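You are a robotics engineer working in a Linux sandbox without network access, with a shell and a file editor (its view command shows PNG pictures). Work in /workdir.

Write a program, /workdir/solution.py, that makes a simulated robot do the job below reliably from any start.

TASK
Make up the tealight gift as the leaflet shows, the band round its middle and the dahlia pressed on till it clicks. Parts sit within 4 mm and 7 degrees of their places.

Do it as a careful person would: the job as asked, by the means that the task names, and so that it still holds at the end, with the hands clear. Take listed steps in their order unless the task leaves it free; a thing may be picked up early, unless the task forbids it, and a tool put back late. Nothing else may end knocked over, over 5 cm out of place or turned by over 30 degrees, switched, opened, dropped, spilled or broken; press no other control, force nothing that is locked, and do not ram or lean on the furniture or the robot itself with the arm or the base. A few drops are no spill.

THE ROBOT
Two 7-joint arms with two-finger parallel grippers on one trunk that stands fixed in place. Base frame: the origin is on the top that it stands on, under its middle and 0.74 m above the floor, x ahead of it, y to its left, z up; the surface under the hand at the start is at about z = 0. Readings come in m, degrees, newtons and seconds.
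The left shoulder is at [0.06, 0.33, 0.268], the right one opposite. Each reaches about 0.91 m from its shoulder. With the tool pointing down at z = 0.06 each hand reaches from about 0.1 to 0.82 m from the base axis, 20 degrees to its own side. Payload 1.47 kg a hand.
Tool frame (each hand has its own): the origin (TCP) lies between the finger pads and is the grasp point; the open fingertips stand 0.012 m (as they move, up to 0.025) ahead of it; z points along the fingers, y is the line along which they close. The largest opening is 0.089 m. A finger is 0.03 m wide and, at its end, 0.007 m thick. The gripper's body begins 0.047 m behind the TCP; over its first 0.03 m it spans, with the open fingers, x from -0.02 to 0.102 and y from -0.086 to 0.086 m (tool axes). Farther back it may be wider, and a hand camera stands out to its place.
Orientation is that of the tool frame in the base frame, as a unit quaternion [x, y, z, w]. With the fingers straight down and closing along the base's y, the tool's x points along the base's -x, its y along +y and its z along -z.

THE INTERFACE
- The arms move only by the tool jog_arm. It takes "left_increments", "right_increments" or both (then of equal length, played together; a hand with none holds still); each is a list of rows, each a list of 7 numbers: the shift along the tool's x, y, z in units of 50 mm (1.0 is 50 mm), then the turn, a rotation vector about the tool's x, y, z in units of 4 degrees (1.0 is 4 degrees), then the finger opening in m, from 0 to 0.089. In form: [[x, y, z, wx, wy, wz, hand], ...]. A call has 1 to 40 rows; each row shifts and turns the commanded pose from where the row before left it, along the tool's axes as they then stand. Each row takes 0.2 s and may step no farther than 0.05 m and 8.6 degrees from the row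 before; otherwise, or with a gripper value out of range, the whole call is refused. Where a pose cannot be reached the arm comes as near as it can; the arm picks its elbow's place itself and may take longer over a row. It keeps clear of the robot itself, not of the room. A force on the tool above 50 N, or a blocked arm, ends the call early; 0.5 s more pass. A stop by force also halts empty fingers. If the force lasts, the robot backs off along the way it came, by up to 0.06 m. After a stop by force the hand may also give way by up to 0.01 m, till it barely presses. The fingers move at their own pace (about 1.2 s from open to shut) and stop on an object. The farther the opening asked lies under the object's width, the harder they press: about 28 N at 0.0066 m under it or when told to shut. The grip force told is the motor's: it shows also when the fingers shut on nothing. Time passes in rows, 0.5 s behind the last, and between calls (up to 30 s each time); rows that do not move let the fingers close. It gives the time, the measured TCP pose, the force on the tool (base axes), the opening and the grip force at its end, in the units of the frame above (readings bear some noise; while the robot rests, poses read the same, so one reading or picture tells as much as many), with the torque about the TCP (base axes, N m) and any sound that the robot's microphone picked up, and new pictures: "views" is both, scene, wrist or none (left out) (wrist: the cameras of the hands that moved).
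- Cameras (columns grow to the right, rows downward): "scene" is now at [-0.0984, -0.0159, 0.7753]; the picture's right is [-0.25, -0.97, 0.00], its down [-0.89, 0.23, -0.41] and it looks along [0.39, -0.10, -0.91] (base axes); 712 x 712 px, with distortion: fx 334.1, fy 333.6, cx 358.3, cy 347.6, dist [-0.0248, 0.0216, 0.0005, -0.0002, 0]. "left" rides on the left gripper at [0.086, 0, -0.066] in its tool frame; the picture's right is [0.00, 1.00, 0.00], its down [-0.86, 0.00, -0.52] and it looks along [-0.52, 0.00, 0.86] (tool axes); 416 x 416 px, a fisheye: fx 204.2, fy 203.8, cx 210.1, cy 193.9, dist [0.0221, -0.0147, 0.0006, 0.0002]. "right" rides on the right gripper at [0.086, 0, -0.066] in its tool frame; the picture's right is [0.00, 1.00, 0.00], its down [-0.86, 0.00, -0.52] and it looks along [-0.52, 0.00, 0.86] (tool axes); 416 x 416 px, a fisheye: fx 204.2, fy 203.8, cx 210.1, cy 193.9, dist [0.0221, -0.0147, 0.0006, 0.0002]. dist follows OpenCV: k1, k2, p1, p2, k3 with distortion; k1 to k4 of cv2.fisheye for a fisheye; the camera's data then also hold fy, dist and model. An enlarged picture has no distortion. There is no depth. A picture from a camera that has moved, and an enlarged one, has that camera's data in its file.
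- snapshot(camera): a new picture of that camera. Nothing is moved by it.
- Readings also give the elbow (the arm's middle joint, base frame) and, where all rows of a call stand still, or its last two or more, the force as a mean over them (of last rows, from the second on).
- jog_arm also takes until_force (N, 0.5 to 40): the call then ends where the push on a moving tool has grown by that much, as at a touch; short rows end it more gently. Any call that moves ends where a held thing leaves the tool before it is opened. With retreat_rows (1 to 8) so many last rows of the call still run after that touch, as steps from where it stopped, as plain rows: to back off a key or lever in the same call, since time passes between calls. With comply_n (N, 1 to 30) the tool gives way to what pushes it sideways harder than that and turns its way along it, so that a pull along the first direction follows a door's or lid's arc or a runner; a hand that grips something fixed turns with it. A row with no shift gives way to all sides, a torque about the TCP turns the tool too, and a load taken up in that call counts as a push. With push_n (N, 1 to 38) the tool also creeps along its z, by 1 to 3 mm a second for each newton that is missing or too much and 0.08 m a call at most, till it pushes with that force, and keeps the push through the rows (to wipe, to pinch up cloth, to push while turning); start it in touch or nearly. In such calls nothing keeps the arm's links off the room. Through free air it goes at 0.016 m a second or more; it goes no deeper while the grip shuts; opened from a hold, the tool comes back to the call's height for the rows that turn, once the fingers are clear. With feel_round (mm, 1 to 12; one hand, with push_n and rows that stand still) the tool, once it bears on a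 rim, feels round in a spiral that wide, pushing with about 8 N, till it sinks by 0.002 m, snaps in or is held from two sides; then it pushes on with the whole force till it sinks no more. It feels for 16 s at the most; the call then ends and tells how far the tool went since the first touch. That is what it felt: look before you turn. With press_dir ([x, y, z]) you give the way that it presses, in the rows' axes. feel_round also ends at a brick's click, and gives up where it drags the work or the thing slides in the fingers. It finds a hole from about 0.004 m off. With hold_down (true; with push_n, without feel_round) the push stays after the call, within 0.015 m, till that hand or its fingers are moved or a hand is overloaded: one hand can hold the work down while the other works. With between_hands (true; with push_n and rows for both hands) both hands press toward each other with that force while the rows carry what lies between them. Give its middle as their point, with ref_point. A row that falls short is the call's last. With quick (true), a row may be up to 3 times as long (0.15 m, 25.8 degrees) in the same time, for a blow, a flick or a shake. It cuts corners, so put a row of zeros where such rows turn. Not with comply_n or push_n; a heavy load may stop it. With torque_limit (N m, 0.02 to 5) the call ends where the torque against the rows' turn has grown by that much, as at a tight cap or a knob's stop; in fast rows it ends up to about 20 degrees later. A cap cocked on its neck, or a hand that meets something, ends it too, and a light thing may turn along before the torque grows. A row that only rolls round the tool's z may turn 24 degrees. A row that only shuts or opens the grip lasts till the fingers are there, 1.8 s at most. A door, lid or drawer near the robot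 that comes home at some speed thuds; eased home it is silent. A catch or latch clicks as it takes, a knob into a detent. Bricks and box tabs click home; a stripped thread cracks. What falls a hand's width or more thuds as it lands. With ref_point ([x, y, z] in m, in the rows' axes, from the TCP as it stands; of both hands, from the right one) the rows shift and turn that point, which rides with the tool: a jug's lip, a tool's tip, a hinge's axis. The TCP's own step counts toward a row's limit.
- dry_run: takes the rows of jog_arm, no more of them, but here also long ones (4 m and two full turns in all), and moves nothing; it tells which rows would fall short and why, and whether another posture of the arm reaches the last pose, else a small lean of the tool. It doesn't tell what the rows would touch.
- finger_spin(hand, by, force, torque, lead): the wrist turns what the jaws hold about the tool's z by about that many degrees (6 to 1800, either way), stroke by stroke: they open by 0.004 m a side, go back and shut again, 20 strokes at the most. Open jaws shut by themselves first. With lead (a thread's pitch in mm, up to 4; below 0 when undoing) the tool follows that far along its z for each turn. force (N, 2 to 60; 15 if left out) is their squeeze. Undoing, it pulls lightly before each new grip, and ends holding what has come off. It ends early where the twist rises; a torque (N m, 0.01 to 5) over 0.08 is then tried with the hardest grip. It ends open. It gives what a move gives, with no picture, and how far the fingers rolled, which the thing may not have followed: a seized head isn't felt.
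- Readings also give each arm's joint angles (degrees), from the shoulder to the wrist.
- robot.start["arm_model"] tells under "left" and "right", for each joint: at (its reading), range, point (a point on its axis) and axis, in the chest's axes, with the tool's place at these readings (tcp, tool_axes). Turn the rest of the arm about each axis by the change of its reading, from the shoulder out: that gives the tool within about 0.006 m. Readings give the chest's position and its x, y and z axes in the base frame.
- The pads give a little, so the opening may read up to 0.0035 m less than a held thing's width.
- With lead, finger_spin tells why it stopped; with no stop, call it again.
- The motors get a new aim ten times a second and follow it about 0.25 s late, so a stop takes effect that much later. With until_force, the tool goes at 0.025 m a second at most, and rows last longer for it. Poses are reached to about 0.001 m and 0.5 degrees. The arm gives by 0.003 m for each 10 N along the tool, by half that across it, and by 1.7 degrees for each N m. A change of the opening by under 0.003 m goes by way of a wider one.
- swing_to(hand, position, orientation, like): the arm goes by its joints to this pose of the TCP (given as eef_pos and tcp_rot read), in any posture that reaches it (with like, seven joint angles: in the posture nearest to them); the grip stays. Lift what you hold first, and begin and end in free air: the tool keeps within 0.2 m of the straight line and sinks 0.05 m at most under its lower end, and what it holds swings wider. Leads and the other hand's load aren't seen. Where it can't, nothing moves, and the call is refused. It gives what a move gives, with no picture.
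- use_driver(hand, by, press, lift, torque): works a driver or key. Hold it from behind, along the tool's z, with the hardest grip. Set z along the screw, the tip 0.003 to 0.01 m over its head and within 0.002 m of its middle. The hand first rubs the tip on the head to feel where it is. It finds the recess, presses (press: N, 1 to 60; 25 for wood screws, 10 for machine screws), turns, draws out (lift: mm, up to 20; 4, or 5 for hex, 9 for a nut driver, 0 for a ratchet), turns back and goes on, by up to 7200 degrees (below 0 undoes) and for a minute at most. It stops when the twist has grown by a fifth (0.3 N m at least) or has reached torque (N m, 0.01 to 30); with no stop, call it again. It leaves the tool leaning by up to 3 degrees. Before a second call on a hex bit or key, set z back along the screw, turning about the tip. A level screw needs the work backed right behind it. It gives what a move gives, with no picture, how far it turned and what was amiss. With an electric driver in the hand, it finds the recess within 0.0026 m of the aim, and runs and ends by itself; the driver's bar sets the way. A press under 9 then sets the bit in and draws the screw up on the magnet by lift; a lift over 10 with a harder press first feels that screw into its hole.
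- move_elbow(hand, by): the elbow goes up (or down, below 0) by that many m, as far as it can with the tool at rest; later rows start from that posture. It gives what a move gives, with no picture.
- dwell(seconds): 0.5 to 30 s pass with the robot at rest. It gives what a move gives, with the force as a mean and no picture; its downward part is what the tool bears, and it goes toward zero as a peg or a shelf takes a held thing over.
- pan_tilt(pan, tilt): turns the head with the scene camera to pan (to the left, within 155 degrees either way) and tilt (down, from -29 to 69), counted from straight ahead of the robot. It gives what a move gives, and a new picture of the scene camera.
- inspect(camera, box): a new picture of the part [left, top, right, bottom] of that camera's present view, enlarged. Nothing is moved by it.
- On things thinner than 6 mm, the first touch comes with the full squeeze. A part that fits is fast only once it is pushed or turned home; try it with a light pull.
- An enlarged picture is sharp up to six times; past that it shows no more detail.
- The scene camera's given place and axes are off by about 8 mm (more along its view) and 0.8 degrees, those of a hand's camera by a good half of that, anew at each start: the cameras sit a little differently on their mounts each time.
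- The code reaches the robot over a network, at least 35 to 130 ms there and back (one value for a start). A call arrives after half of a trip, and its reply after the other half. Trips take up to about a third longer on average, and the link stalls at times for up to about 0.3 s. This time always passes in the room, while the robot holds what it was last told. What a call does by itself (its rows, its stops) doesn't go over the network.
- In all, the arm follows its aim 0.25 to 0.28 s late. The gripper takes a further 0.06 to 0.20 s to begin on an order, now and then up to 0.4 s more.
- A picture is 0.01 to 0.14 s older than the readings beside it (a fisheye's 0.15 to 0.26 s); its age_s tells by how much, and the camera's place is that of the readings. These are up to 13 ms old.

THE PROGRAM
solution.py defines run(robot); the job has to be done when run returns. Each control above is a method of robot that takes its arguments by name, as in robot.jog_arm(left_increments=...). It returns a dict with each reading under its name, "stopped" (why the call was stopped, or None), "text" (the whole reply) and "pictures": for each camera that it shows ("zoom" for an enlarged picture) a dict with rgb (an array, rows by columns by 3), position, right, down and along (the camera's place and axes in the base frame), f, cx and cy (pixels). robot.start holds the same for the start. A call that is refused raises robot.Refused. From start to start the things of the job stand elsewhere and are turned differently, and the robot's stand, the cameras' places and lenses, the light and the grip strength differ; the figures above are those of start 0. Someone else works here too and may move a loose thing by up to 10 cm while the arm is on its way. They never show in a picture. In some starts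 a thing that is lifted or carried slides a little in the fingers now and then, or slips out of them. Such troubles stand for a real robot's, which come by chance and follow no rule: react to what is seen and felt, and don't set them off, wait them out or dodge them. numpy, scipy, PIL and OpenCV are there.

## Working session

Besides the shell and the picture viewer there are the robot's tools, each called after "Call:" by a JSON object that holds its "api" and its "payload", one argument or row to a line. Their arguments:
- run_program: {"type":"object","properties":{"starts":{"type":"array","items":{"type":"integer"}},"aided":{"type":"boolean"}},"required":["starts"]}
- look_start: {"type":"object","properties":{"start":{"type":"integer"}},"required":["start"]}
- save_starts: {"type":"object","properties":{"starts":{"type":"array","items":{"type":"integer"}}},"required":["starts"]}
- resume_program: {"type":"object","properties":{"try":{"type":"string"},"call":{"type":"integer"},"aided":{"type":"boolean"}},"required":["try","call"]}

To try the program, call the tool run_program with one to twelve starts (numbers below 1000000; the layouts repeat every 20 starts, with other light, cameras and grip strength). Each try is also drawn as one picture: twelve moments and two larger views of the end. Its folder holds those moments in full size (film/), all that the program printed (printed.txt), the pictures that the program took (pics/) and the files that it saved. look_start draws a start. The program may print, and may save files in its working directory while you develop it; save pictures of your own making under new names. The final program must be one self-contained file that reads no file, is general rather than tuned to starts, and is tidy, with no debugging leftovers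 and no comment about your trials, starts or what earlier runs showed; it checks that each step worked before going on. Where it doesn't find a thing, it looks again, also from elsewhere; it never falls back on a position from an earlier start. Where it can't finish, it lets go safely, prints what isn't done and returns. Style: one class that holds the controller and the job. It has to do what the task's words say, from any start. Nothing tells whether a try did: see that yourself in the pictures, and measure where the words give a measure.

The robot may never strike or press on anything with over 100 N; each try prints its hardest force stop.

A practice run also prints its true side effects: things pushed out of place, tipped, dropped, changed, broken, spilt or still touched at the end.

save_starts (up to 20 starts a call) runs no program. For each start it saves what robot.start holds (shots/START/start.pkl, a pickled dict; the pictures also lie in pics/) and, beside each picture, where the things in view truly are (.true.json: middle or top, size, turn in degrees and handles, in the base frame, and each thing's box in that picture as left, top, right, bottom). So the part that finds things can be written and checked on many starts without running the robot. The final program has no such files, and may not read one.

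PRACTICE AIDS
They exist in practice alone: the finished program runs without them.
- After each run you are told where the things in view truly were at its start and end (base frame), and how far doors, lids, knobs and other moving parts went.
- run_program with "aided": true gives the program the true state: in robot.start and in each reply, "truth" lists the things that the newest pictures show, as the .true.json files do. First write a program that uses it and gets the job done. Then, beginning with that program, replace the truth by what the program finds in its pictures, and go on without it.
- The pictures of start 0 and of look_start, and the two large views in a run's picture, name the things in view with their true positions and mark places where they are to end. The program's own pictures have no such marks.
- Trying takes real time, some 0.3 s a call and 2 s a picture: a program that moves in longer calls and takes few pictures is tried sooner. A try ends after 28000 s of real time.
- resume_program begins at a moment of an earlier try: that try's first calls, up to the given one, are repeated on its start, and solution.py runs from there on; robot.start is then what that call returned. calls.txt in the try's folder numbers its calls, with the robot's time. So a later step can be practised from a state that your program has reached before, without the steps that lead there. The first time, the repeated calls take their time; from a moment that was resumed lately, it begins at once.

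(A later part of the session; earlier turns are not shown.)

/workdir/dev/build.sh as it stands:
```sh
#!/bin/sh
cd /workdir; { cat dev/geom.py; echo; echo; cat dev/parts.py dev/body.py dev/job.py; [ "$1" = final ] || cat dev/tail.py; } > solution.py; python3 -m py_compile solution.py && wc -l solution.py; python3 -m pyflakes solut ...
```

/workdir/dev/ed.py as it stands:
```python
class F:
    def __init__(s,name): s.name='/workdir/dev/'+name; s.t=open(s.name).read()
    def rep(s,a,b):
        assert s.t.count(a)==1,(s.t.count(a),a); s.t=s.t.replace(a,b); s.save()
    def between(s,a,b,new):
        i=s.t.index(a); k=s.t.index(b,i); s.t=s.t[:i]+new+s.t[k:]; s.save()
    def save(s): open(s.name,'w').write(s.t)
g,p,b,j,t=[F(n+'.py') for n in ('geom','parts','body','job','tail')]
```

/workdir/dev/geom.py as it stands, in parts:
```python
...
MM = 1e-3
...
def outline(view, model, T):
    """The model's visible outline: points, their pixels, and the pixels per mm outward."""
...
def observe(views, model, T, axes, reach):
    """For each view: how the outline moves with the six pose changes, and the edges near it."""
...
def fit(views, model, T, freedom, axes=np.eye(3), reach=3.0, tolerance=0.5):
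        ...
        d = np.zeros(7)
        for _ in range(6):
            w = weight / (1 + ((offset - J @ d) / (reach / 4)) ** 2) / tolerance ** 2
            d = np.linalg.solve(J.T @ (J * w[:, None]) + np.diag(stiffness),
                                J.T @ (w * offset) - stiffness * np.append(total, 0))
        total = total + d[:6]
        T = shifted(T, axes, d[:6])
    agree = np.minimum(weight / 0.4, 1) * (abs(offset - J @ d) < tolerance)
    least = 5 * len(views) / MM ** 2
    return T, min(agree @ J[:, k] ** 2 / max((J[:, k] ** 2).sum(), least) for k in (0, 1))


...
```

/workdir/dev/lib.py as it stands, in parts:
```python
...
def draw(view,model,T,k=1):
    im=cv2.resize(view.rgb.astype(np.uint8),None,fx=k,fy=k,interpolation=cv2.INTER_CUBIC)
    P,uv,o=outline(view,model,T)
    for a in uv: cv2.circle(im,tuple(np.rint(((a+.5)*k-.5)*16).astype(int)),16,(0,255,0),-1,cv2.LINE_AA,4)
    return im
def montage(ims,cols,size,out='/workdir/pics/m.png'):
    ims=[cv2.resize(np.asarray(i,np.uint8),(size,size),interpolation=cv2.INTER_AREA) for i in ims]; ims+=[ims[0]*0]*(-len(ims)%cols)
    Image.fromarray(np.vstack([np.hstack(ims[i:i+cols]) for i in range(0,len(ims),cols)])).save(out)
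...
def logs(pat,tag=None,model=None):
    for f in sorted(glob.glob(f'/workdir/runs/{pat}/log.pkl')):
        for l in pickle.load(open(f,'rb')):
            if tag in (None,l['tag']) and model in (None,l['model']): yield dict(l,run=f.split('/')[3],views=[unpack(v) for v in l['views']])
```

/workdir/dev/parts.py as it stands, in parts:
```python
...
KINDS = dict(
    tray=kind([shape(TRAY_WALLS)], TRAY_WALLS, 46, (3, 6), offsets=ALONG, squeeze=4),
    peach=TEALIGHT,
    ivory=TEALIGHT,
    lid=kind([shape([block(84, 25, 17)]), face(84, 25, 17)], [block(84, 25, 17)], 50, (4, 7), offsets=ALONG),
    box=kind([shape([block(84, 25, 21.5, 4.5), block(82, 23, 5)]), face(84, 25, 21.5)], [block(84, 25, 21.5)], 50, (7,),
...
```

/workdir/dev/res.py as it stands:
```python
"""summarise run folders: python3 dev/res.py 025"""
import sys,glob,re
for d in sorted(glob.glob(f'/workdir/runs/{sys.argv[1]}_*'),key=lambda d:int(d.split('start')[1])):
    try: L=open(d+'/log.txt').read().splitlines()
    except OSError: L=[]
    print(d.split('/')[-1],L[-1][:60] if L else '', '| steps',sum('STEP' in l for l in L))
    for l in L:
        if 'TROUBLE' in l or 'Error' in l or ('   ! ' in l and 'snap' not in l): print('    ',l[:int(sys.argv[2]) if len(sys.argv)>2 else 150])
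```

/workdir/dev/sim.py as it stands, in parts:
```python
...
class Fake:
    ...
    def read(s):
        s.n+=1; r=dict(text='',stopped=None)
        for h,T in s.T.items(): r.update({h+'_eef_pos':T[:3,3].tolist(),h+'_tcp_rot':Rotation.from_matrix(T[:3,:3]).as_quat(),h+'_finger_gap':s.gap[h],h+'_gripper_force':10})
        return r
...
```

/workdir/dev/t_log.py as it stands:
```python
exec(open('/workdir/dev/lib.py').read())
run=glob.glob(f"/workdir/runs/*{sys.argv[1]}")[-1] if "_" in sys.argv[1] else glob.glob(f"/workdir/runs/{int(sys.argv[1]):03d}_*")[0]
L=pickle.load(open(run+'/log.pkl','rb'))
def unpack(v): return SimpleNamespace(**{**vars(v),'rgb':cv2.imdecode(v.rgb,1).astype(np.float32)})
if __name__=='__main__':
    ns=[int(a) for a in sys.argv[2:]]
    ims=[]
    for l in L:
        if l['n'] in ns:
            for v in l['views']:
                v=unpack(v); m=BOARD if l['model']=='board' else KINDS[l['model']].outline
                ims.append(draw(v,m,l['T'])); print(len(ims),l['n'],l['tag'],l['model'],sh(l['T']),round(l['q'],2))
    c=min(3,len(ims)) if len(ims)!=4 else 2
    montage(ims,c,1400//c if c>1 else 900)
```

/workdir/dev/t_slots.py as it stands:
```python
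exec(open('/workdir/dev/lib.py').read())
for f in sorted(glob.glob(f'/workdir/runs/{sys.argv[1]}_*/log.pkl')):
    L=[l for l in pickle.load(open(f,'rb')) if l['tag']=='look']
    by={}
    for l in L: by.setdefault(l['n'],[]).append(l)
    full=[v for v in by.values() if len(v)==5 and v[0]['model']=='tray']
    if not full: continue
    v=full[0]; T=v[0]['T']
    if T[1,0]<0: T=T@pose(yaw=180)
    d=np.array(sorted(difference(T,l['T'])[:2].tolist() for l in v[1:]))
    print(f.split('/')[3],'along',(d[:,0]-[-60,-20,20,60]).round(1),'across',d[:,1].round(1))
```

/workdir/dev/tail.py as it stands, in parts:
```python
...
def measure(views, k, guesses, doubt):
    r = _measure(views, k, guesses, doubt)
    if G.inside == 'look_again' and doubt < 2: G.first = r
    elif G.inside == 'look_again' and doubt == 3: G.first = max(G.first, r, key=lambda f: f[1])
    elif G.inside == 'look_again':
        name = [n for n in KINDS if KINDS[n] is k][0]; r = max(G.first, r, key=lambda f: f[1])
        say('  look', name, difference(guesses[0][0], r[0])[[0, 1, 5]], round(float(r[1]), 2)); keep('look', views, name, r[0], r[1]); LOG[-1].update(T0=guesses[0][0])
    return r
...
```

```bash
cd /workdir; cat > dev/t_vis.py <<'EOF'
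exec(open('/workdir/dev/lib.py').read())
import collections
D=collections.defaultdict(list)
for l in logs('03[78]_*'):
    if l['model']=='board' or l['q']<0.38: continue
    best=[]
    for m in KINDS[l['model']].outlines:
        seen=observe(l['views'],m,l['T'],l['T'][:3,:3],0.5)
        if not seen: continue
        J=np.vstack([o[0] for o in seen]); best.append(min((J[:,k]**2).sum()*MM**2/len(l['views']) for k in (0,1)))
    D[l['tag'],l['model']].append((round(min(best),1),l['run'],l['n']))
for k,v in D.items(): v.sort(); print(k,len(v),v[:3],np.median([a[0] for a in v]))
EOF
timeout 550 python3 dev/t_vis.py
```

```text
('pose', 'tray') 61 [(np.float64(29.7), '038_start71', 277), (np.float64(34.2), '038_start63', 82), (np.float64(34.3), '038_start63', 57)] 35.8
('look', 'tray') 216 [(np.float64(19.1), '037_start54', 127), (np.float64(19.7), '038_start66', 98), (np.float64(20.0), '038_start70', 131)] 33.2
('pose', 'peach') 129 [(np.float64(9.2), '037_start48', 113), (np.float64(10.0), '038_start68', 119), (np.float64(11.8), '037_start50', 184)] 21.2
('look', 'peach') 317 [(np.float64(8.5), '038_start68', 124), (np.float64(9.1), '038_start63', 149), (np.float64(9.8), '038_start66', 141)] 18.8
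('grip', 'peach') 85 [(np.float64(6.0), '038_start64', 96), (np.float64(6.1), '037_start49', 174), (np.float64(6.1), '038_start62', 207)] 8.5
('pose', 'lid') 53 [(np.float64(29.7), '037_start51', 215), (np.float64(32.3), '038_start62', 263), (np.float64(34.2), '038_start69', 470)] 37.9
('look', 'lid') 29 [(np.float64(22.0), '037_start51', 218), (np.float64(28.5), '038_start69', 473), (np.float64(33.9), '038_start63', 222)] 34.5
('grip', 'lid') 19 [(np.float64(28.5), '037_start43', 205), (np.float64(28.6), '037_start51', 250), (np.float64(28.9), '037_start40', 257)] 29.3
('pose', 'band') 48 [(np.float64(18.2), '037_start47', 306), (np.float64(18.4), '038_start65', 362), (np.float64(18.6), '037_start53', 320)] 19.4
('look', 'band') 85 [(np.float64(1.7), '038_start66', 578), (np.float64(12.1), '037_start54', 326), (np.float64(12.2), '038_start63', 438)] 18.7
('pose', 'box') 43 [(np.float64(29.6), '038_start66', 604), (np.float64(33.6), '038_start63', 344), (np.float64(33.6), '038_start66', 397)] 35.0
('look', 'box') 80 [(np.float64(0.7), '038_start63', 304), (np.float64(0.8), '037_start40', 351), (np.float64(2.8), '038_start66', 328)] 19.65
('pose', 'dahlia') 27 [(np.float64(34.0), '038_start66', 494), (np.float64(34.3), '038_start64', 388), (np.float64(34.5), '038_start62', 407)] 37.7
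('look', 'dahlia') 45 [(np.float64(13.7), '038_start64', 394), (np.float64(29.8), '037_start54', 317), (np.float64(30.4), '037_start54', 334)] 33.0
('grip', 'dahlia') 18 [(np.float64(15.3), '037_start54', 325), (np.float64(16.7), '037_start40', 407), (np.float64(19.4), '038_start63', 437)] 20.1
```

```bash
cd /workdir; cat > dev/t_vis.py <<'EOF'
exec(open('/workdir/dev/lib.py').read())
ims=[]
for l in logs('03[4789]_*','look','box'):
    out=[]
    for m in KINDS[l['model']].outlines:
        seen=observe(l['views'],m,l['T'],l['T'][:3,:3],0.5)
        J=np.vstack([o[0] for o in seen]); out.append([(J[:,k]**2).sum()*MM**2/len(l['views']) for k in (0,1)])
    if np.min(out)<9:
        T,q=max((measure(l['views'],KINDS['box'],[(l['T0'],0)],d) for d in (1.5,3,6)),key=lambda f:f[1])
        print(l['run'],l['n'],round(l['q'],2),np.round(out,1).tolist(),round(q,2))
        if np.min(out)<3: ims.append(draw(l['views'][0],KINDS['box'].outline,l['T']))
montage(ims[:6],3,450)
EOF
timeout 550 python3 dev/t_vis.py
```

```text
037_start40 333 0.82 [[3.8, 145.8], [11.0, 128.7]] 0.65
037_start40 351 0.94 [[0.8, 73.9], [3.9, 72.4]] 0.54
037_start42 315 0.95 [[3.0, 143.1], [11.4, 128.1]] 0.65
037_start43 274 0.88 [[3.3, 144.6], [12.3, 129.5]] 0.65
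037_start45 278 0.93 [[3.4, 144.2], [12.8, 144.3]] 0.73
037_start47 352 0.88 [[3.1, 143.4], [12.0, 128.4]] 0.63
037_start49 339 0.96 [[3.1, 143.0], [11.8, 128.0]] 0.67
037_start50 315 0.95 [[3.0, 141.4], [12.0, 129.3]] 0.7
037_start51 370 0.86 [[3.3, 143.0], [12.4, 128.0]] 0.64
037_start52 268 0.94 [[3.2, 141.9], [12.5, 130.7]] 0.6
037_start52 349 0.91 [[3.2, 142.9], [12.6, 129.8]] 0.61
037_start53 366 0.83 [[2.9, 142.7], [11.1, 129.5]] 0.56
037_start54 271 0.97 [[3.0, 143.3], [11.2, 128.3]] 0.62
038_start61 385 0.98 [[3.0, 142.8], [11.5, 127.8]] 0.73
038_start62 363 0.95 [[3.1, 143.7], [11.7, 128.6]] 0.65
038_start63 304 1.0 [[0.7, 140.8], [8.6, 126.0]] 0.68
038_start64 335 0.86 [[2.9, 142.7], [11.1, 127.7]] 0.59
038_start65 388 0.88 [[3.0, 140.8], [11.7, 127.8]] 0.71
038_start66 328 0.82 [[2.8, 142.8], [10.6, 127.7]] 0.68
038_start69 605 0.96 [[3.2, 143.7], [12.1, 128.6]] 0.64
038_start70 307 0.97 [[3.1, 142.2], [11.7, 127.1]] 0.6
039_start72 376 0.88 [[3.5, 146.5], [13.0, 131.4]] 0.64
039_start73 478 0.94 [[2.9, 140.3], [11.2, 127.2]] 0.59
039_start74 320 0.96 [[3.1, 141.8], [11.9, 128.6]] 0.68
039_start75 408 0.93 [[2.9, 142.6], [11.2, 127.6]] 0.71
039_start76 339 0.93 [[4.0, 143.5], [11.5, 126.4]] 0.75
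039_start77 391 0.86 [[4.3, 146.0], [12.4, 129.0]] 0.73
039_start78 312 0.96 [[2.9, 143.5], [11.1, 130.3]] 0.69
039_start79 385 0.89 [[3.4, 144.5], [12.9, 129.4]] 0.63
039_start81 283 0.91 [[2.8, 139.7], [11.0, 126.7]] 0.64
039_start82 296 0.95 [[2.9, 142.5], [11.2, 129.4]] 0.66
039_start83 379 0.89 [[2.9, 143.3], [11.1, 128.3]] 0.63
```

View /workdir/pics/m.png

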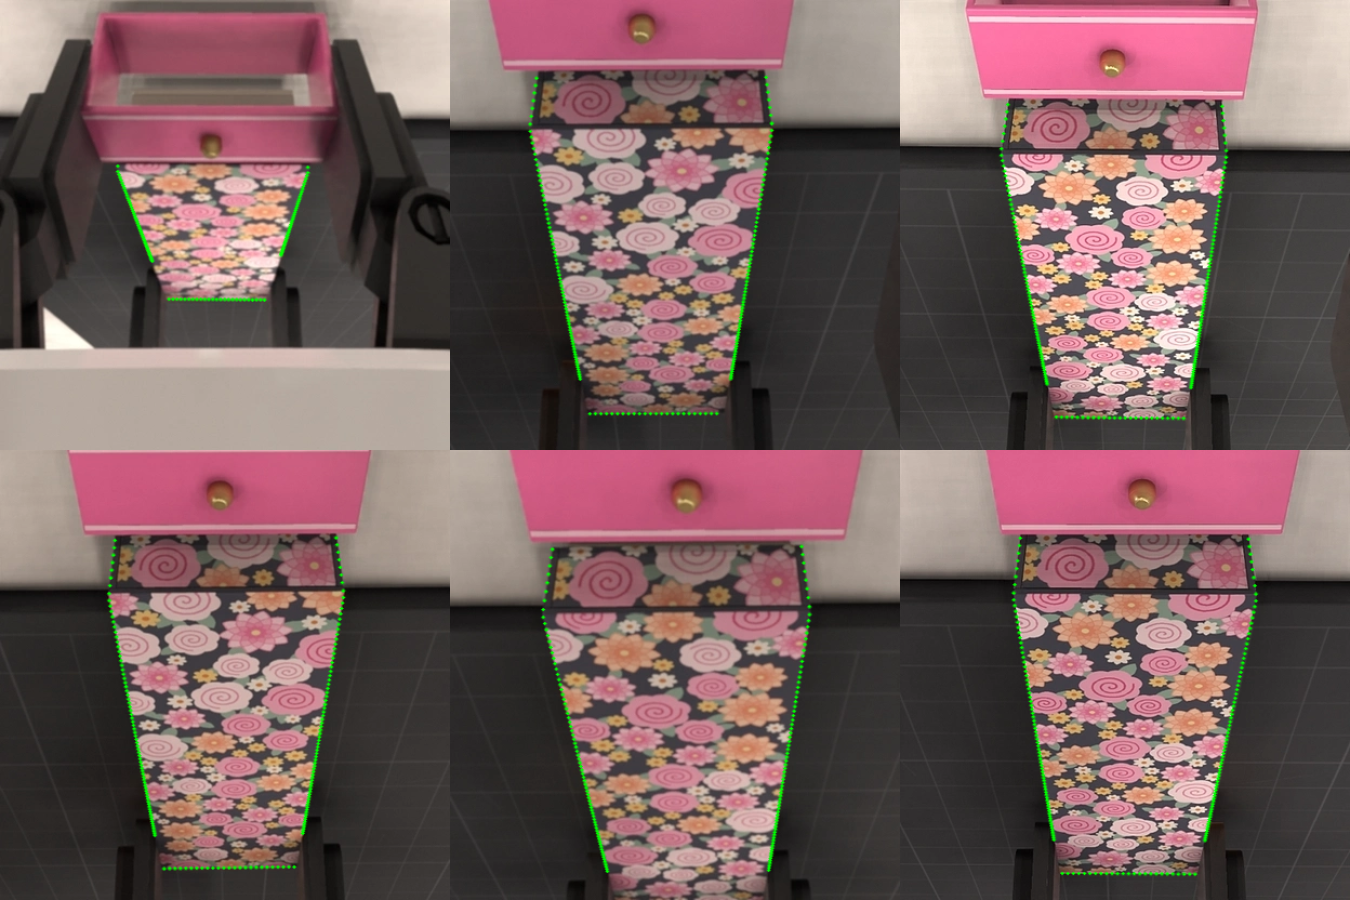

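```bash
cd /workdir; python3 - <<'EOF'
exec(open('dev/ed.py').read())
g.rep("""    least = 5 * len(views) / MM ** 2
    return T, min(agree @ J[:, k] ** 2 / max((J[:, k] ** 2).sum(), least) for k in (0, 1))""",
"""    shown = min(1, len(J) / (10 * len(views)))
    return T, shown * min(agree @ J[:, k] ** 2 / ((J[:, k] ** 2).sum() + 1) for k in (0, 1))""")
EOF
cat > dev/t_vis.py <<'EOF'
exec(open('/workdir/dev/lib.py').read())
import collections
D=collections.defaultdict(list)
for l in logs('03[78]_*'):
    if l['model']=='board' or l['q']<0.38: continue
    D[l['tag'],l['model']].append(min(sum(len(outline(v,m,l['T'])[0]) for v in l['views'])/len(l['views']) for m in KINDS[l['model']].outlines))
for k,v in D.items(): print(k,np.sort(v)[:4])
EOF
python3 dev/t_vis.py; dev/build.sh; (timeout 560 python3 dev/sim.py 20 59 2 -q > /tmp/s1.txt 2>&1 &) ; timeout 500 python3 dev/sim.py 60 89 2 -q; cat /tmp/s1.txt
```

```text
('pose', 'tray') [203.5 210.5 219.5 219.5]
('look', 'tray') [105. 108. 111. 115.]
('pose', 'peach') [39.   40.   40.   40.33]
('look', 'peach') [40. 40. 40. 40.]
('grip', 'peach') [32. 32. 32. 32.]
('pose', 'lid') [160.5 203.  205.5 205.5]
('look', 'lid') [186. 188. 218. 218.]
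('grip', 'lid') [178. 179. 179. 182.]
('pose', 'band') [74. 74. 74. 74.]
('look', 'band') [49. 49. 74. 74.]
('pose', 'box') [164.5 189.  189.  189. ]
('look', 'box') [116. 145. 146. 146.]
('pose', 'dahlia') [84. 84. 84. 84.]
('look', 'dahlia') [84. 84. 84. 84.]
('grip', 'dahlia') [64. 64. 64. 64.]
1605 solution.py
```

```bash
cd /workdir; sed -i 's|shown = min(1, len(J) / (10 \* len(views)))|shown = min(1, len(J) / (20 * len(views)))|' dev/geom.py; dev/build.sh; pgrep -fa sim.py; cat /tmp/s1.txt; awk 'length>120{print FILENAME": "FNR}' dev/geom.py dev/parts.py dev/body.py dev/job.py
```

```text
1605 solution.py
9190 timeout 560 python3 dev/sim.py 20 59 2 -q
dev/parts.py: 27
dev/job.py: 537
```

Call:
{"api": "run_program", "payload": {
  "starts": [100,101,102,103,104,105,106,107,108,109,110,111]
}}

```text
start 100: the program ran to its end; ended at 498 s after 372 calls; force stops 0; side effects: none; picture: runs/040_start100/film.png
truly, at the start (base frame, m): slim card tray middle [0.215, -0.205, 0.018], turned -20.0 degrees; peach tealight middle [0.214, 0.212, 0.017], turned 100.0 degrees; ivory tealight middle [0.374, 0.253, 0.017], turned 179.0 degrees; ivory tealight middle [0.212, 0.042, 0.017], turned -32.0 degrees; peach tealight middle [0.456, 0.17, 0.017], turned 54.0 degrees; slim flowered lid middle [0.477, -0.251, 0.016], turned 97.0 degrees; ribbon band middle [0.342, -0.306, 0.023], turned 168.0 degrees; paper dahlia middle [0.282, -0.378, 0.016], turned 177.0 degrees; leaflet middle [0.634, -0.1, 0.133], turned -90.0 degrees; black project board middle [0.361, -0.1, 0.004], turned -90.0 degrees
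truly, at the end (base frame, m): slim card tray middle [0.327, 0.0, 0.02], turned -90.0 degrees; ivory tealight middle [0.327, -0.02, 0.02], turned 168.0 degrees; peach tealight middle [0.327, 0.06, 0.02], turned 54.0 degrees; slim flowered lid middle [0.327, 0.0, 0.023], turned 90.0 degrees; ribbon band middle [0.327, 0.001, 0.023], turned 90.0 degrees; paper dahlia middle [0.327, 0.001, 0.042], turned -180.0 degrees
Trouble with the ivory tealights: the fingers missed the ivory.
The gift is made up.

start 101: the program ran to its end; ended at 505 s after 394 calls; force stops 0; side effects: none; picture: runs/040_start101/film.png
truly, at the start (base frame, m): slim card tray middle [0.21, -0.175, 0.018], turned 102.0 degrees; peach tealight middle [0.313, -0.233, 0.017], turned -46.0 degrees; ivory tealight middle [0.415, 0.143, 0.017], turned -4.0 degrees; ivory tealight middle [0.362, 0.226, 0.017], turned 55.0 degrees; peach tealight middle [0.419, 0.078, 0.017], turned -97.0 degrees; slim flowered lid middle [0.431, -0.046, 0.016], turned -44.0 degrees; ribbon band middle [0.311, -0.164, 0.023], turned 121.0 degrees; paper dahlia middle [0.392, -0.293, 0.016], turned -180.0 degrees; leaflet middle [0.633, -0.121, 0.133], turned -91.0 degrees; black project board middle [0.346, -0.133, 0.004], turned -91.0 degrees
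truly, at the end (base frame, m): slim card tray middle [0.3, 0.002, 0.02], turned 89.0 degrees; peach tealight middle [0.299, -0.057, 0.02], turned -48.0 degrees; ivory tealight middle [0.3, 0.022, 0.02], turned -6.0 degrees; ivory tealight middle [0.299, -0.018, 0.02], turned 54.0 degrees; peach tealight middle [0.301, 0.062, 0.02], turned -104.0 degrees; slim flowered lid middle [0.3, 0.002, 0.023], turned -91.0 degrees; ribbon band middle [0.3, 0.001, 0.023], turned 89.0 degrees; paper dahlia middle [0.3, 0.001, 0.042], turned 179.0 degrees
Trouble with the peach tealights: the fingers missed the peach.
The gift is made up.

start 102: the program ran to its end; ended at 589 s after 420 calls; force stops 0; side effects: none; picture: runs/040_start102/film.png
truly, at the start (base frame, m): slim card tray middle [0.193, -0.016, 0.018], turned -59.0 degrees; peach tealight middle [0.454, 0.141, 0.017], turned 72.0 degrees; ivory tealight middle [0.458, 0.065, 0.017], turned 171.0 degrees; ivory tealight middle [0.399, -0.154, 0.017], turned 165.0 degrees; peach tealight middle [0.244, 0.169, 0.017], turned -100.0 degrees; slim flowered lid middle [0.42, -0.332, 0.016], turned -46.0 degrees; ribbon band middle [0.303, -0.225, 0.023], turned -147.0 degrees; paper dahlia middle [0.224, -0.272, 0.016], turned 132.0 degrees; leaflet middle [0.634, -0.1, 0.133], turned -90.0 degrees; black project board middle [0.355, -0.086, 0.004], turned -90.0 degrees
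truly, at the end (base frame, m): slim card tray middle [0.327, 0.004, 0.02], turned -90.0 degrees; peach tealight middle [0.328, -0.056, 0.02], turned 72.0 degrees; ivory tealight middle [0.327, 0.025, 0.02], turned 170.0 degrees; ivory tealight middle [0.326, -0.016, 0.02], turned 167.0 degrees; peach tealight middle [0.326, 0.063, 0.02], turned -100.0 degrees; slim flowered lid middle [0.327, 0.003, 0.023], turned 90.0 degrees; ribbon band middle [0.327, 0.004, 0.023], turned -90.0 degrees; paper dahlia middle [0.327, 0.004, 0.042], turned 120.0 degrees
The gift is made up.

start 103: the program ran to its end; ended at 476 s after 367 calls; force stops 0; side effects: none; picture: runs/040_start103/film.png
truly, at the start (base frame, m): slim card tray middle [0.19, -0.157, 0.018], turned 6.0 degrees; peach tealight middle [0.435, -0.138, 0.017], turned -99.0 degrees; ivory tealight middle [0.277, 0.253, 0.017], turned -29.0 degrees; ivory tealight middle [0.32, -0.196, 0.017], turned 94.0 degrees; peach tealight middle [0.202, 0.031, 0.017], turned -78.0 degrees; slim flowered lid middle [0.412, -0.01, 0.016], turned 95.0 degrees; ribbon band middle [0.325, -0.112, 0.023], turned -163.0 degrees; paper dahlia middle [0.27, -0.331, 0.016], turned -127.0 degrees; leaflet middle [0.585, -0.087, 0.133], turned -91.0 degrees; black project board middle [0.304, -0.064, 0.004], turned -89.0 degrees
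truly, at the end (base frame, m): slim card tray middle [0.302, 0.034, 0.02], turned 89.0 degrees; peach tealight middle [0.301, -0.026, 0.02], turned -101.0 degrees; ivory tealight middle [0.302, 0.055, 0.02], turned -31.0 degrees; ivory tealight middle [0.301, 0.015, 0.02], turned 99.0 degrees; peach tealight middle [0.303, 0.094, 0.02], turned -80.0 degrees; slim flowered lid middle [0.302, 0.035, 0.023], turned 89.0 degrees; ribbon band middle [0.302, 0.033, 0.023], turned -90.0 degrees; paper dahlia middle [0.302, 0.033, 0.042], turned -119.0 degrees
Trouble with the tray: the tray slipped out of the fingers.
The gift is made up.

start 104: the program ran to its end; ended at 586 s after 402 calls; force stops 0; side effects: none; picture: runs/040_start104/film.png
truly, at the start (base frame, m): slim card tray middle [0.301, -0.118, 0.018], turned -61.0 degrees; peach tealight middle [0.259, 0.256, 0.017], turned 45.0 degrees; ivory tealight middle [0.196, -0.008, 0.015], turned 38.0 degrees; ivory tealight middle [0.214, 0.122, 0.017], turned 17.0 degrees; peach tealight middle [0.385, 0.19, 0.017], turned 145.0 degrees; slim flowered lid middle [0.351, 0.049, 0.016], turned 36.0 degrees; ribbon band middle [0.492, -0.221, 0.023], turned 45.0 degrees; paper dahlia middle [0.19, -0.201, 0.011], turned 122.0 degrees; black project board middle [0.361, -0.1, 0.004], turned -90.0 degrees; leaflet middle [0.634, -0.1, 0.133], turned -90.0 degrees
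truly, at the end (base frame, m): slim card tray middle [0.371, -0.116, 0.02], turned -92.0 degrees; peach tealight middle [0.373, -0.056, 0.02], turned 44.0 degrees; ivory tealight middle [0.371, -0.136, 0.02], turned 33.0 degrees; ivory tealight middle [0.372, -0.095, 0.02], turned 15.0 degrees; peach tealight middle [0.37, -0.175, 0.02], turned 144.0 degrees; slim flowered lid middle [0.372, -0.116, 0.023], turned 88.0 degrees; ribbon band middle [0.372, -0.115, 0.023], turned 90.0 degrees; paper dahlia middle [0.372, -0.115, 0.042], turned 151.0 degrees
Trouble with the dahlia: the dahlia is not where it was.
The gift is made up.

start 105: the program ran to its end; ended at 500 s after 381 calls; force stops 0; side effects: none; picture: runs/040_start105/film.png
truly, at the start (base frame, m): slim card tray middle [0.192, 0.189, 0.018], turned -93.0 degrees; peach tealight middle [0.197, 0.006, 0.017], turned 107.0 degrees; ivory tealight middle [0.309, 0.35, 0.017], turned 14.0 degrees; ivory tealight middle [0.322, -0.079, 0.017], turned 65.0 degrees; peach tealight middle [0.307, 0.192, 0.017], turned -8.0 degrees; slim flowered lid middle [0.429, 0.114, 0.016], turned 128.0 degrees; ribbon band middle [0.468, -0.057, 0.023], turned -85.0 degrees; paper dahlia middle [0.221, -0.204, 0.016], turned 21.0 degrees; leaflet middle [0.632, 0.058, 0.133], turned -90.0 degrees; black project board middle [0.346, 0.064, 0.004], turned -89.0 degrees
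truly, at the end (base frame, m): slim card tray middle [0.3, 0.04, 0.02], turned -88.0 degrees; peach tealight middle [0.303, -0.02, 0.02], turned 109.0 degrees; ivory tealight middle [0.3, 0.06, 0.02], turned 15.0 degrees; ivory tealight middle [0.301, 0.02, 0.02], turned 67.0 degrees; peach tealight middle [0.299, 0.1, 0.02], turned -8.0 degrees; slim flowered lid middle [0.3, 0.04, 0.023], turned 92.0 degrees; ribbon band middle [0.301, 0.04, 0.023], turned -89.0 degrees; paper dahlia middle [0.301, 0.04, 0.042], turned 32.0 degrees
The gift is made up.

start 106: the program ran to its end; ended at 719 s after 509 calls; force stops 0; side effects: none; picture: runs/040_start106/film.png
truly, at the start (base frame, m): slim card tray middle [0.461, -0.197, 0.018], turned -67.0 degrees; peach tealight middle [0.25, 0.095, 0.017], turned -134.0 degrees; ivory tealight middle [0.205, 0.208, 0.017], turned 20.0 degrees; ivory tealight middle [0.418, 0.241, 0.017], turned 125.0 degrees; peach tealight middle [0.271, 0.18, 0.017], turned -56.0 degrees; slim flowered lid middle [0.4, 0.028, 0.016], turned -79.0 degrees; ribbon band middle [0.244, 0.0, 0.023], turned 138.0 degrees; paper dahlia middle [0.325, -0.258, 0.016], turned 123.0 degrees; black project board middle [0.353, 0.011, 0.004], turned -89.0 degrees; leaflet middle [0.634, 0.0, 0.133], turned -90.0 degrees
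truly, at the end (base frame, m): slim card tray middle [0.314, -0.121, 0.02], turned -90.0 degrees; peach tealight middle [0.314, -0.18, 0.02], turned -135.0 degrees; ivory tealight middle [0.314, -0.141, 0.02], turned 19.0 degrees; ivory tealight middle [0.314, -0.1, 0.02], turned 169.0 degrees; peach tealight middle [0.313, -0.061, 0.02], turned -57.0 degrees; slim flowered lid middle [0.314, -0.121, 0.023], turned -90.0 degrees; ribbon band middle [0.314, -0.122, 0.023], turned 91.0 degrees; paper dahlia middle [0.314, -0.122, 0.042], turned 121.0 degrees
Trouble with the peach tealights: the fingers missed the peach.
Trouble with the ivory tealights: the ivory slipped out of the fingers.
Trouble with the ivory tealights: the ivory slipped out of the fingers.
The gift is made up.

start 107: the program ran to its end; ended at 490 s after 400 calls; force stops 0; side effects: none; picture: runs/040_start107/film.png
truly, at the start (base frame, m): slim card tray middle [0.462, -0.113, 0.018], turned 86.0 degrees; peach tealight middle [0.22, -0.044, 0.017], turned -120.0 degrees; ivory tealight middle [0.202, 0.215, 0.017], turned -11.0 degrees; ivory tealight middle [0.428, 0.241, 0.017], turned -103.0 degrees; peach tealight middle [0.284, 0.069, 0.017], turned 161.0 degrees; slim flowered lid middle [0.438, 0.075, 0.016], turned 70.0 degrees; ribbon band middle [0.375, -0.289, 0.023], turned 22.0 degrees; paper dahlia middle [0.35, -0.139, 0.016], turned -84.0 degrees; leaflet middle [0.634, -0.1, 0.133], turned -90.0 degrees; black project board middle [0.342, -0.067, 0.004], turned -93.0 degrees
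truly, at the end (base frame, m): slim card tray middle [0.314, -0.002, 0.02], turned 87.0 degrees; peach tealight middle [0.311, -0.062, 0.02], turned -125.0 degrees; ivory tealight middle [0.315, 0.018, 0.02], turned -14.0 degrees; ivory tealight middle [0.313, -0.023, 0.02], turned -105.0 degrees; peach tealight middle [0.318, 0.058, 0.02], turned 159.0 degrees; slim flowered lid middle [0.314, -0.002, 0.023], turned 87.0 degrees; ribbon band middle [0.314, -0.003, 0.023], turned 87.0 degrees; paper dahlia middle [0.314, -0.003, 0.042], turned -92.0 degrees
The gift is made up.

start 108: the program ran to its end; ended at 564 s after 421 calls; force stops 0; side effects: none; picture: runs/040_start108/film.png
truly, at the start (base frame, m): slim card tray middle [0.406, -0.077, 0.018], turned 95.0 degrees; peach tealight middle [0.218, 0.142, 0.017], turned 82.0 degrees; ivory tealight middle [0.206, 0.338, 0.017], turned 6.0 degrees; ivory tealight middle [0.198, 0.051, 0.016], turned 94.0 degrees; peach tealight middle [0.195, 0.268, 0.015], turned -156.0 degrees; slim flowered lid middle [0.431, 0.279, 0.016], turned 89.0 degrees; ribbon band middle [0.446, -0.222, 0.023], turned 102.0 degrees; paper dahlia middle [0.266, -0.085, 0.016], turned -110.0 degrees; black project board middle [0.361, 0.05, 0.004], turned -90.0 degrees; leaflet middle [0.634, 0.05, 0.133], turned -90.0 degrees
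truly, at the end (base frame, m): slim card tray middle [0.371, -0.002, 0.02], turned 90.0 degrees; peach tealight middle [0.372, -0.063, 0.02], turned 81.0 degrees; ivory tealight middle [0.371, 0.018, 0.02], turned 7.0 degrees; ivory tealight middle [0.371, -0.021, 0.02], turned 95.0 degrees; peach tealight middle [0.371, 0.058, 0.02], turned -158.0 degrees; slim flowered lid middle [0.371, -0.002, 0.023], turned 90.0 degrees; ribbon band middle [0.371, -0.002, 0.023], turned 90.0 degrees; paper dahlia middle [0.371, -0.002, 0.042], turned -120.0 degrees
The gift is made up.

start 109: the program ran to its end; ended at 502 s after 401 calls; force stops 0; side effects: none; picture: runs/040_start109/film.png
truly, at the start (base frame, m): slim card tray middle [0.426, 0.052, 0.018], turned 13.0 degrees; peach tealight middle [0.367, 0.171, 0.017], turned -58.0 degrees; ivory tealight middle [0.439, 0.133, 0.017], turned 56.0 degrees; ivory tealight middle [0.44, 0.241, 0.017], turned 25.0 degrees; peach tealight middle [0.419, -0.047, 0.017], turned -28.0 degrees; slim flowered lid middle [0.191, -0.139, 0.016], turned -117.0 degrees; ribbon band middle [0.461, -0.131, 0.023], turned 178.0 degrees; paper dahlia middle [0.303, -0.188, 0.016], turned 102.0 degrees; leaflet middle [0.634, 0.0, 0.133], turned -90.0 degrees; black project board middle [0.359, -0.031, 0.004], turned -90.0 degrees
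truly, at the end (base frame, m): slim card tray middle [0.327, 0.002, 0.02], turned 90.0 degrees; peach tealight middle [0.328, 0.063, 0.02], turned -58.0 degrees; ivory tealight middle [0.327, 0.021, 0.02], turned 56.0 degrees; ivory tealight middle [0.327, -0.019, 0.02], turned 24.0 degrees; peach tealight middle [0.326, -0.058, 0.02], turned -29.0 degrees; slim flowered lid middle [0.327, 0.002, 0.023], turned -90.0 degrees; ribbon band middle [0.327, 0.001, 0.023], turned 90.0 degrees; paper dahlia middle [0.327, 0.001, 0.042], turned 90.0 degrees
The gift is made up.

start 110: the program ran to its end; ended at 535 s after 384 calls; force stops 0; side effects: none; picture: runs/040_start110/film.png
truly, at the start (base frame, m): slim card tray middle [0.449, 0.066, 0.018], turned -91.0 degrees; peach tealight middle [0.293, 0.244, 0.017], turned -79.0 degrees; ivory tealight middle [0.142, 0.161, 0.014], turned -171.0 degrees; ivory tealight middle [0.205, 0.055, 0.017], turned -1.0 degrees; peach tealight middle [0.379, 0.102, 0.017], turned -32.0 degrees; slim flowered lid middle [0.219, -0.189, 0.016], turned -176.0 degrees; ribbon band middle [0.434, -0.168, 0.023], turned -71.0 degrees; paper dahlia middle [0.228, -0.331, 0.016], turned 125.0 degrees; leaflet middle [0.584, -0.05, 0.133], turned -90.0 degrees; black project board middle [0.311, -0.05, 0.004], turned -90.0 degrees
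truly, at the end (base frame, m): slim card tray middle [0.329, -0.04, 0.02], turned -91.0 degrees; peach tealight middle [0.329, -0.101, 0.02], turned -80.0 degrees; ivory tealight middle [0.329, -0.059, 0.02], turned 172.0 degrees; ivory tealight middle [0.328, -0.02, 0.02], turned -2.0 degrees; peach tealight middle [0.33, 0.021, 0.02], turned -32.0 degrees; slim flowered lid middle [0.329, -0.04, 0.023], turned -91.0 degrees; ribbon band middle [0.33, -0.039, 0.023], turned -90.0 degrees; paper dahlia middle [0.33, -0.039, 0.042], turned 120.0 degrees
Trouble with the dahlia: the fingers missed the dahlia.
The gift is made up.

start 111: the program ran to its end; ended at 558 s after 434 calls; force stops 0; side effects: none; picture: runs/040_start111/film.png
truly, at the start (base frame, m): slim card tray middle [0.204, 0.055, 0.018], turned 89.0 degrees; peach tealight middle [0.361, 0.138, 0.017], turned -81.0 degrees; ivory tealight middle [0.372, 0.202, 0.017], turned -116.0 degrees; ivory tealight middle [0.319, 0.3, 0.017], turned 133.0 degrees; peach tealight middle [0.196, 0.307, 0.017], turned 101.0 degrees; slim flowered lid middle [0.117, 0.02, 0.014], turned 101.0 degrees; ribbon band middle [0.236, -0.192, 0.023], turned 99.0 degrees; paper dahlia middle [0.4, -0.169, 0.016], turned -42.0 degrees; leaflet middle [0.584, -0.063, 0.133], turned -91.0 degrees; black project board middle [0.291, -0.034, 0.004], turned -91.0 degrees
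truly, at the end (base frame, m): slim card tray middle [0.33, 0.0, 0.02], turned 89.0 degrees; peach tealight middle [0.332, 0.06, 0.02], turned -81.0 degrees; ivory tealight middle [0.331, 0.02, 0.02], turned -117.0 degrees; ivory tealight middle [0.33, -0.02, 0.02], turned 132.0 degrees; peach tealight middle [0.329, -0.059, 0.02], turned 175.0 degrees; slim flowered lid middle [0.33, 0.001, 0.023], turned 89.0 degrees; ribbon band middle [0.33, 0.0, 0.023], turned 89.0 degrees; paper dahlia middle [0.33, 0.0, 0.042], turned -30.0 degrees
Trouble with the lid: the fingers missed the lid.
The gift is made up.
```

View /workdir/runs/040_start100/film.png

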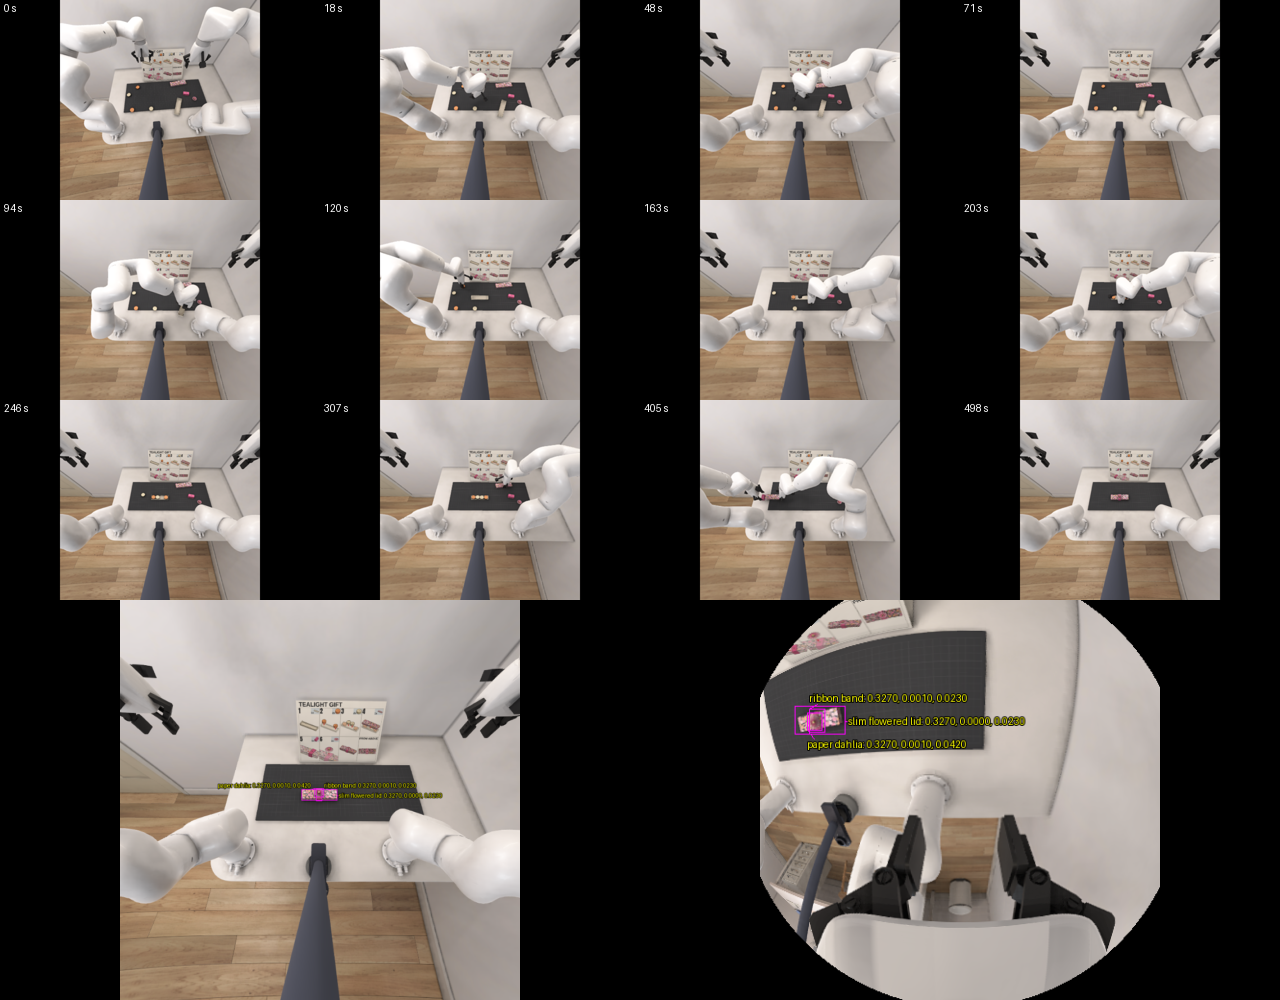

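```bash
cd /workdir; python3 dev/res.py 040 150; python3 dev/t_slots.py 040; cat /tmp/s1.txt
```

```text
040_start100 [370 494s] STEP None | steps 19
     [188 242s] TROUBLE in grasp the fingers missed the ivory
040_start101 [392 501s] STEP None | steps 20
     [95 128s] TROUBLE in grasp the fingers missed the peach
040_start102 [418 585s] STEP None | steps 21
040_start103 [365 473s] STEP None | steps 18
     [69 98s] TROUBLE in order the tray slipped out of the fingers
040_start104 [400 582s] STEP None | steps 21
     [338 471s] TROUBLE in locate the dahlia is not where it was
040_start105 [379 496s] STEP None | steps 19
040_start106 [507 715s] STEP None | steps 27
     [88 116s] TROUBLE in grasp the fingers missed the peach
     [218 272s]    ! jog_arm ['stopped in row 13 (left hand): the held thing left the tool; the commanded pose is now the measured one'] 1.4 [array([ 24,  
     [219 277s] TROUBLE in order the ivory slipped out of the fingers
     [277 388s]    ! jog_arm ['stopped in row 4 (right hand): the held thing left the tool; the commanded pose is now the measured one'] 0.7 [array([-21, -
     [278 391s] TROUBLE in order the ivory slipped out of the fingers
040_start107 [398 487s] STEP None | steps 21
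040_start108 [419 561s] STEP None | steps 22
040_start109 [399 499s] STEP None | steps 19
040_start110 [382 531s] STEP None | steps 20
     [342 488s] TROUBLE in grasp the fingers missed the dahlia
040_start111 [432 555s] STEP None | steps 23
     [218 266s] TROUBLE in grasp the fingers missed the lid
040_start100 along [0.8 0.8 0.8 0.2] across [ 0.1  0.6 -0.2 -0.2]
040_start101 along [ 0.  -1.7 -1.7 -1.5] across [ 0.3  0.1 -0.4 -0.3]
040_start102 along [1.5 2.1 2.1 0.6] across [-0.3  0.8  1.4  0.4]
040_start103 along [1.1 1.3 1.4 0. ] across [-0.4  1.1  0.2  0.4]
040_start104 along [1.7 1.2 1.3 0.6] across [ 0.1 -0.2  0.2  0.2]
040_start105 along [ 0.3 -0.6 -1.  -2.1] across [-0.5  0.3  0.2  0.2]
040_start106 along [1.7 2.  2.7 0.5] across [-0.1  0.2 -0.   0.4]
040_start107 along [-0.4 -1.8 -0.7 -1.2] across [-0.2  0.3  0.1 -0.2]
040_start108 along [1.9 2.6 2.4 1.2] across [-0.5  0.2  0.2 -0.4]
040_start109 along [ 0.  -2.  -2.4 -1.9] across [ 0.3 -0.  -0.  -0.4]
040_start110 along [0.6 2.  0.6 0.9] across [0.  0.2 1.2 0.2]
040_start111 along [-0.4 -1.7 -2.5 -2.1] across [-0.1  0.  -0.4 -0.1]
```

```bash
cd /workdir; grep -B7 -A22 "TROUBLE" runs/040_start104/log.txt | cut -c1-140; python3 dev/t_log.py 040_start104 338 >/dev/null
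```

```text
[316 438s]  plan box 0 0.1s r c20 o68 lean0 off-50 j7 -49
[326 453s]   pose box 2 [ 371.7 -116.2    9.5] y88.1 t0.0 0.88 moved 1.6
[326 453s]   look band [-0.6 -0.2 -0.1] 0.99
[326 453s] STEP the dahlia
[326 453s]  plan dahlia 12 0.2s l c29 o58 lean0 off-0 j7 76 -> [ 372.1 -115.5   33.8] y165.3 t0.0
[335 467s]   pose dahlia 2 [ 192.2 -200.6    3.4] y15.5 t26.3 0.46 moved 4.0
[338 471s]   pose dahlia 3 [ 191.1 -199.2    5.2] y14.5 t21.8 0.37 moved 4.9
[338 471s] TROUBLE in locate the dahlia is not where it was
[343 504s]   found box [ 372. -114.    8.] y88.0 t0.0 0.54
[343 504s]   found dahlia [ 190. -204.    8.] y0.0 t0.0 0.66
[343 504s] missing [] 1.0s
[343 504s] STEP the dahlia
[343 504s]  plan dahlia 12 0.2s l c44 o58 lean0 off-0 j7 -14 -> [ 372.1 -115.5   33.8] y75.3 t0.0
[352 517s]   pose dahlia 2 [ 192.7 -201.5    4.8] y-9.1 t26.6 0.66 moved 3.6
[352 517s]  plan dahlia 64 0.7s r c99 o58 lean35 off-8 j7 30 -> [241.5 -80.2   8. ] y-135.0 t0.0
[358 529s]   look dahlia [-0.5  0.2 -0. ] 0.62
[362 534s]  held dahlia gap 39.8 10.6N
[366 541s]  lowered True [-0.4  0.3 -0.  -0.1  0.1  0.2] z39.4
[368 544s] STEP the dahlia
[368 544s]  plan dahlia 12 0.1s r c4 o58 lean0 off-0 j7 99 -> [ 372.1 -115.5   33.8] y135.3 t0.0
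[376 553s]   pose dahlia 2 [241.6 -80.6   8. ] y-104.6 t0.0 0.94 moved 0.5
[376 553s]  plan dahlia 12 0.1s r c4 o58 lean0 off-0 j7 -51 -> [ 372.1 -115.5   33.8] y-74.7 t0.0
[381 561s]   look dahlia [ 0.2  0.  -0. ] 0.9
[385 566s]  held dahlia gap 39.7 9.6N
[389 571s]   grip dahlia [-0.2 -0.1  0.2  0.  -0.   0. ] 0.64
[390 571s]   look band [-0.3 -0.   0. ] 1.0
[396 577s]    ! jog_arm ['heard: snap'] 0.5 [array([-22, -36,  -1, 111,   0, 104, -22]), array([ 44,   1, -10, 147,   0,  32, -71])]
[396 578s]  lowered True [ 0.1  0.  -0.   0.  -0.2 -0. ] z60.7
[400 582s]   look dahlia [ 0.5 -0.3  0.1] 0.71
[400 582s] STEP None
```

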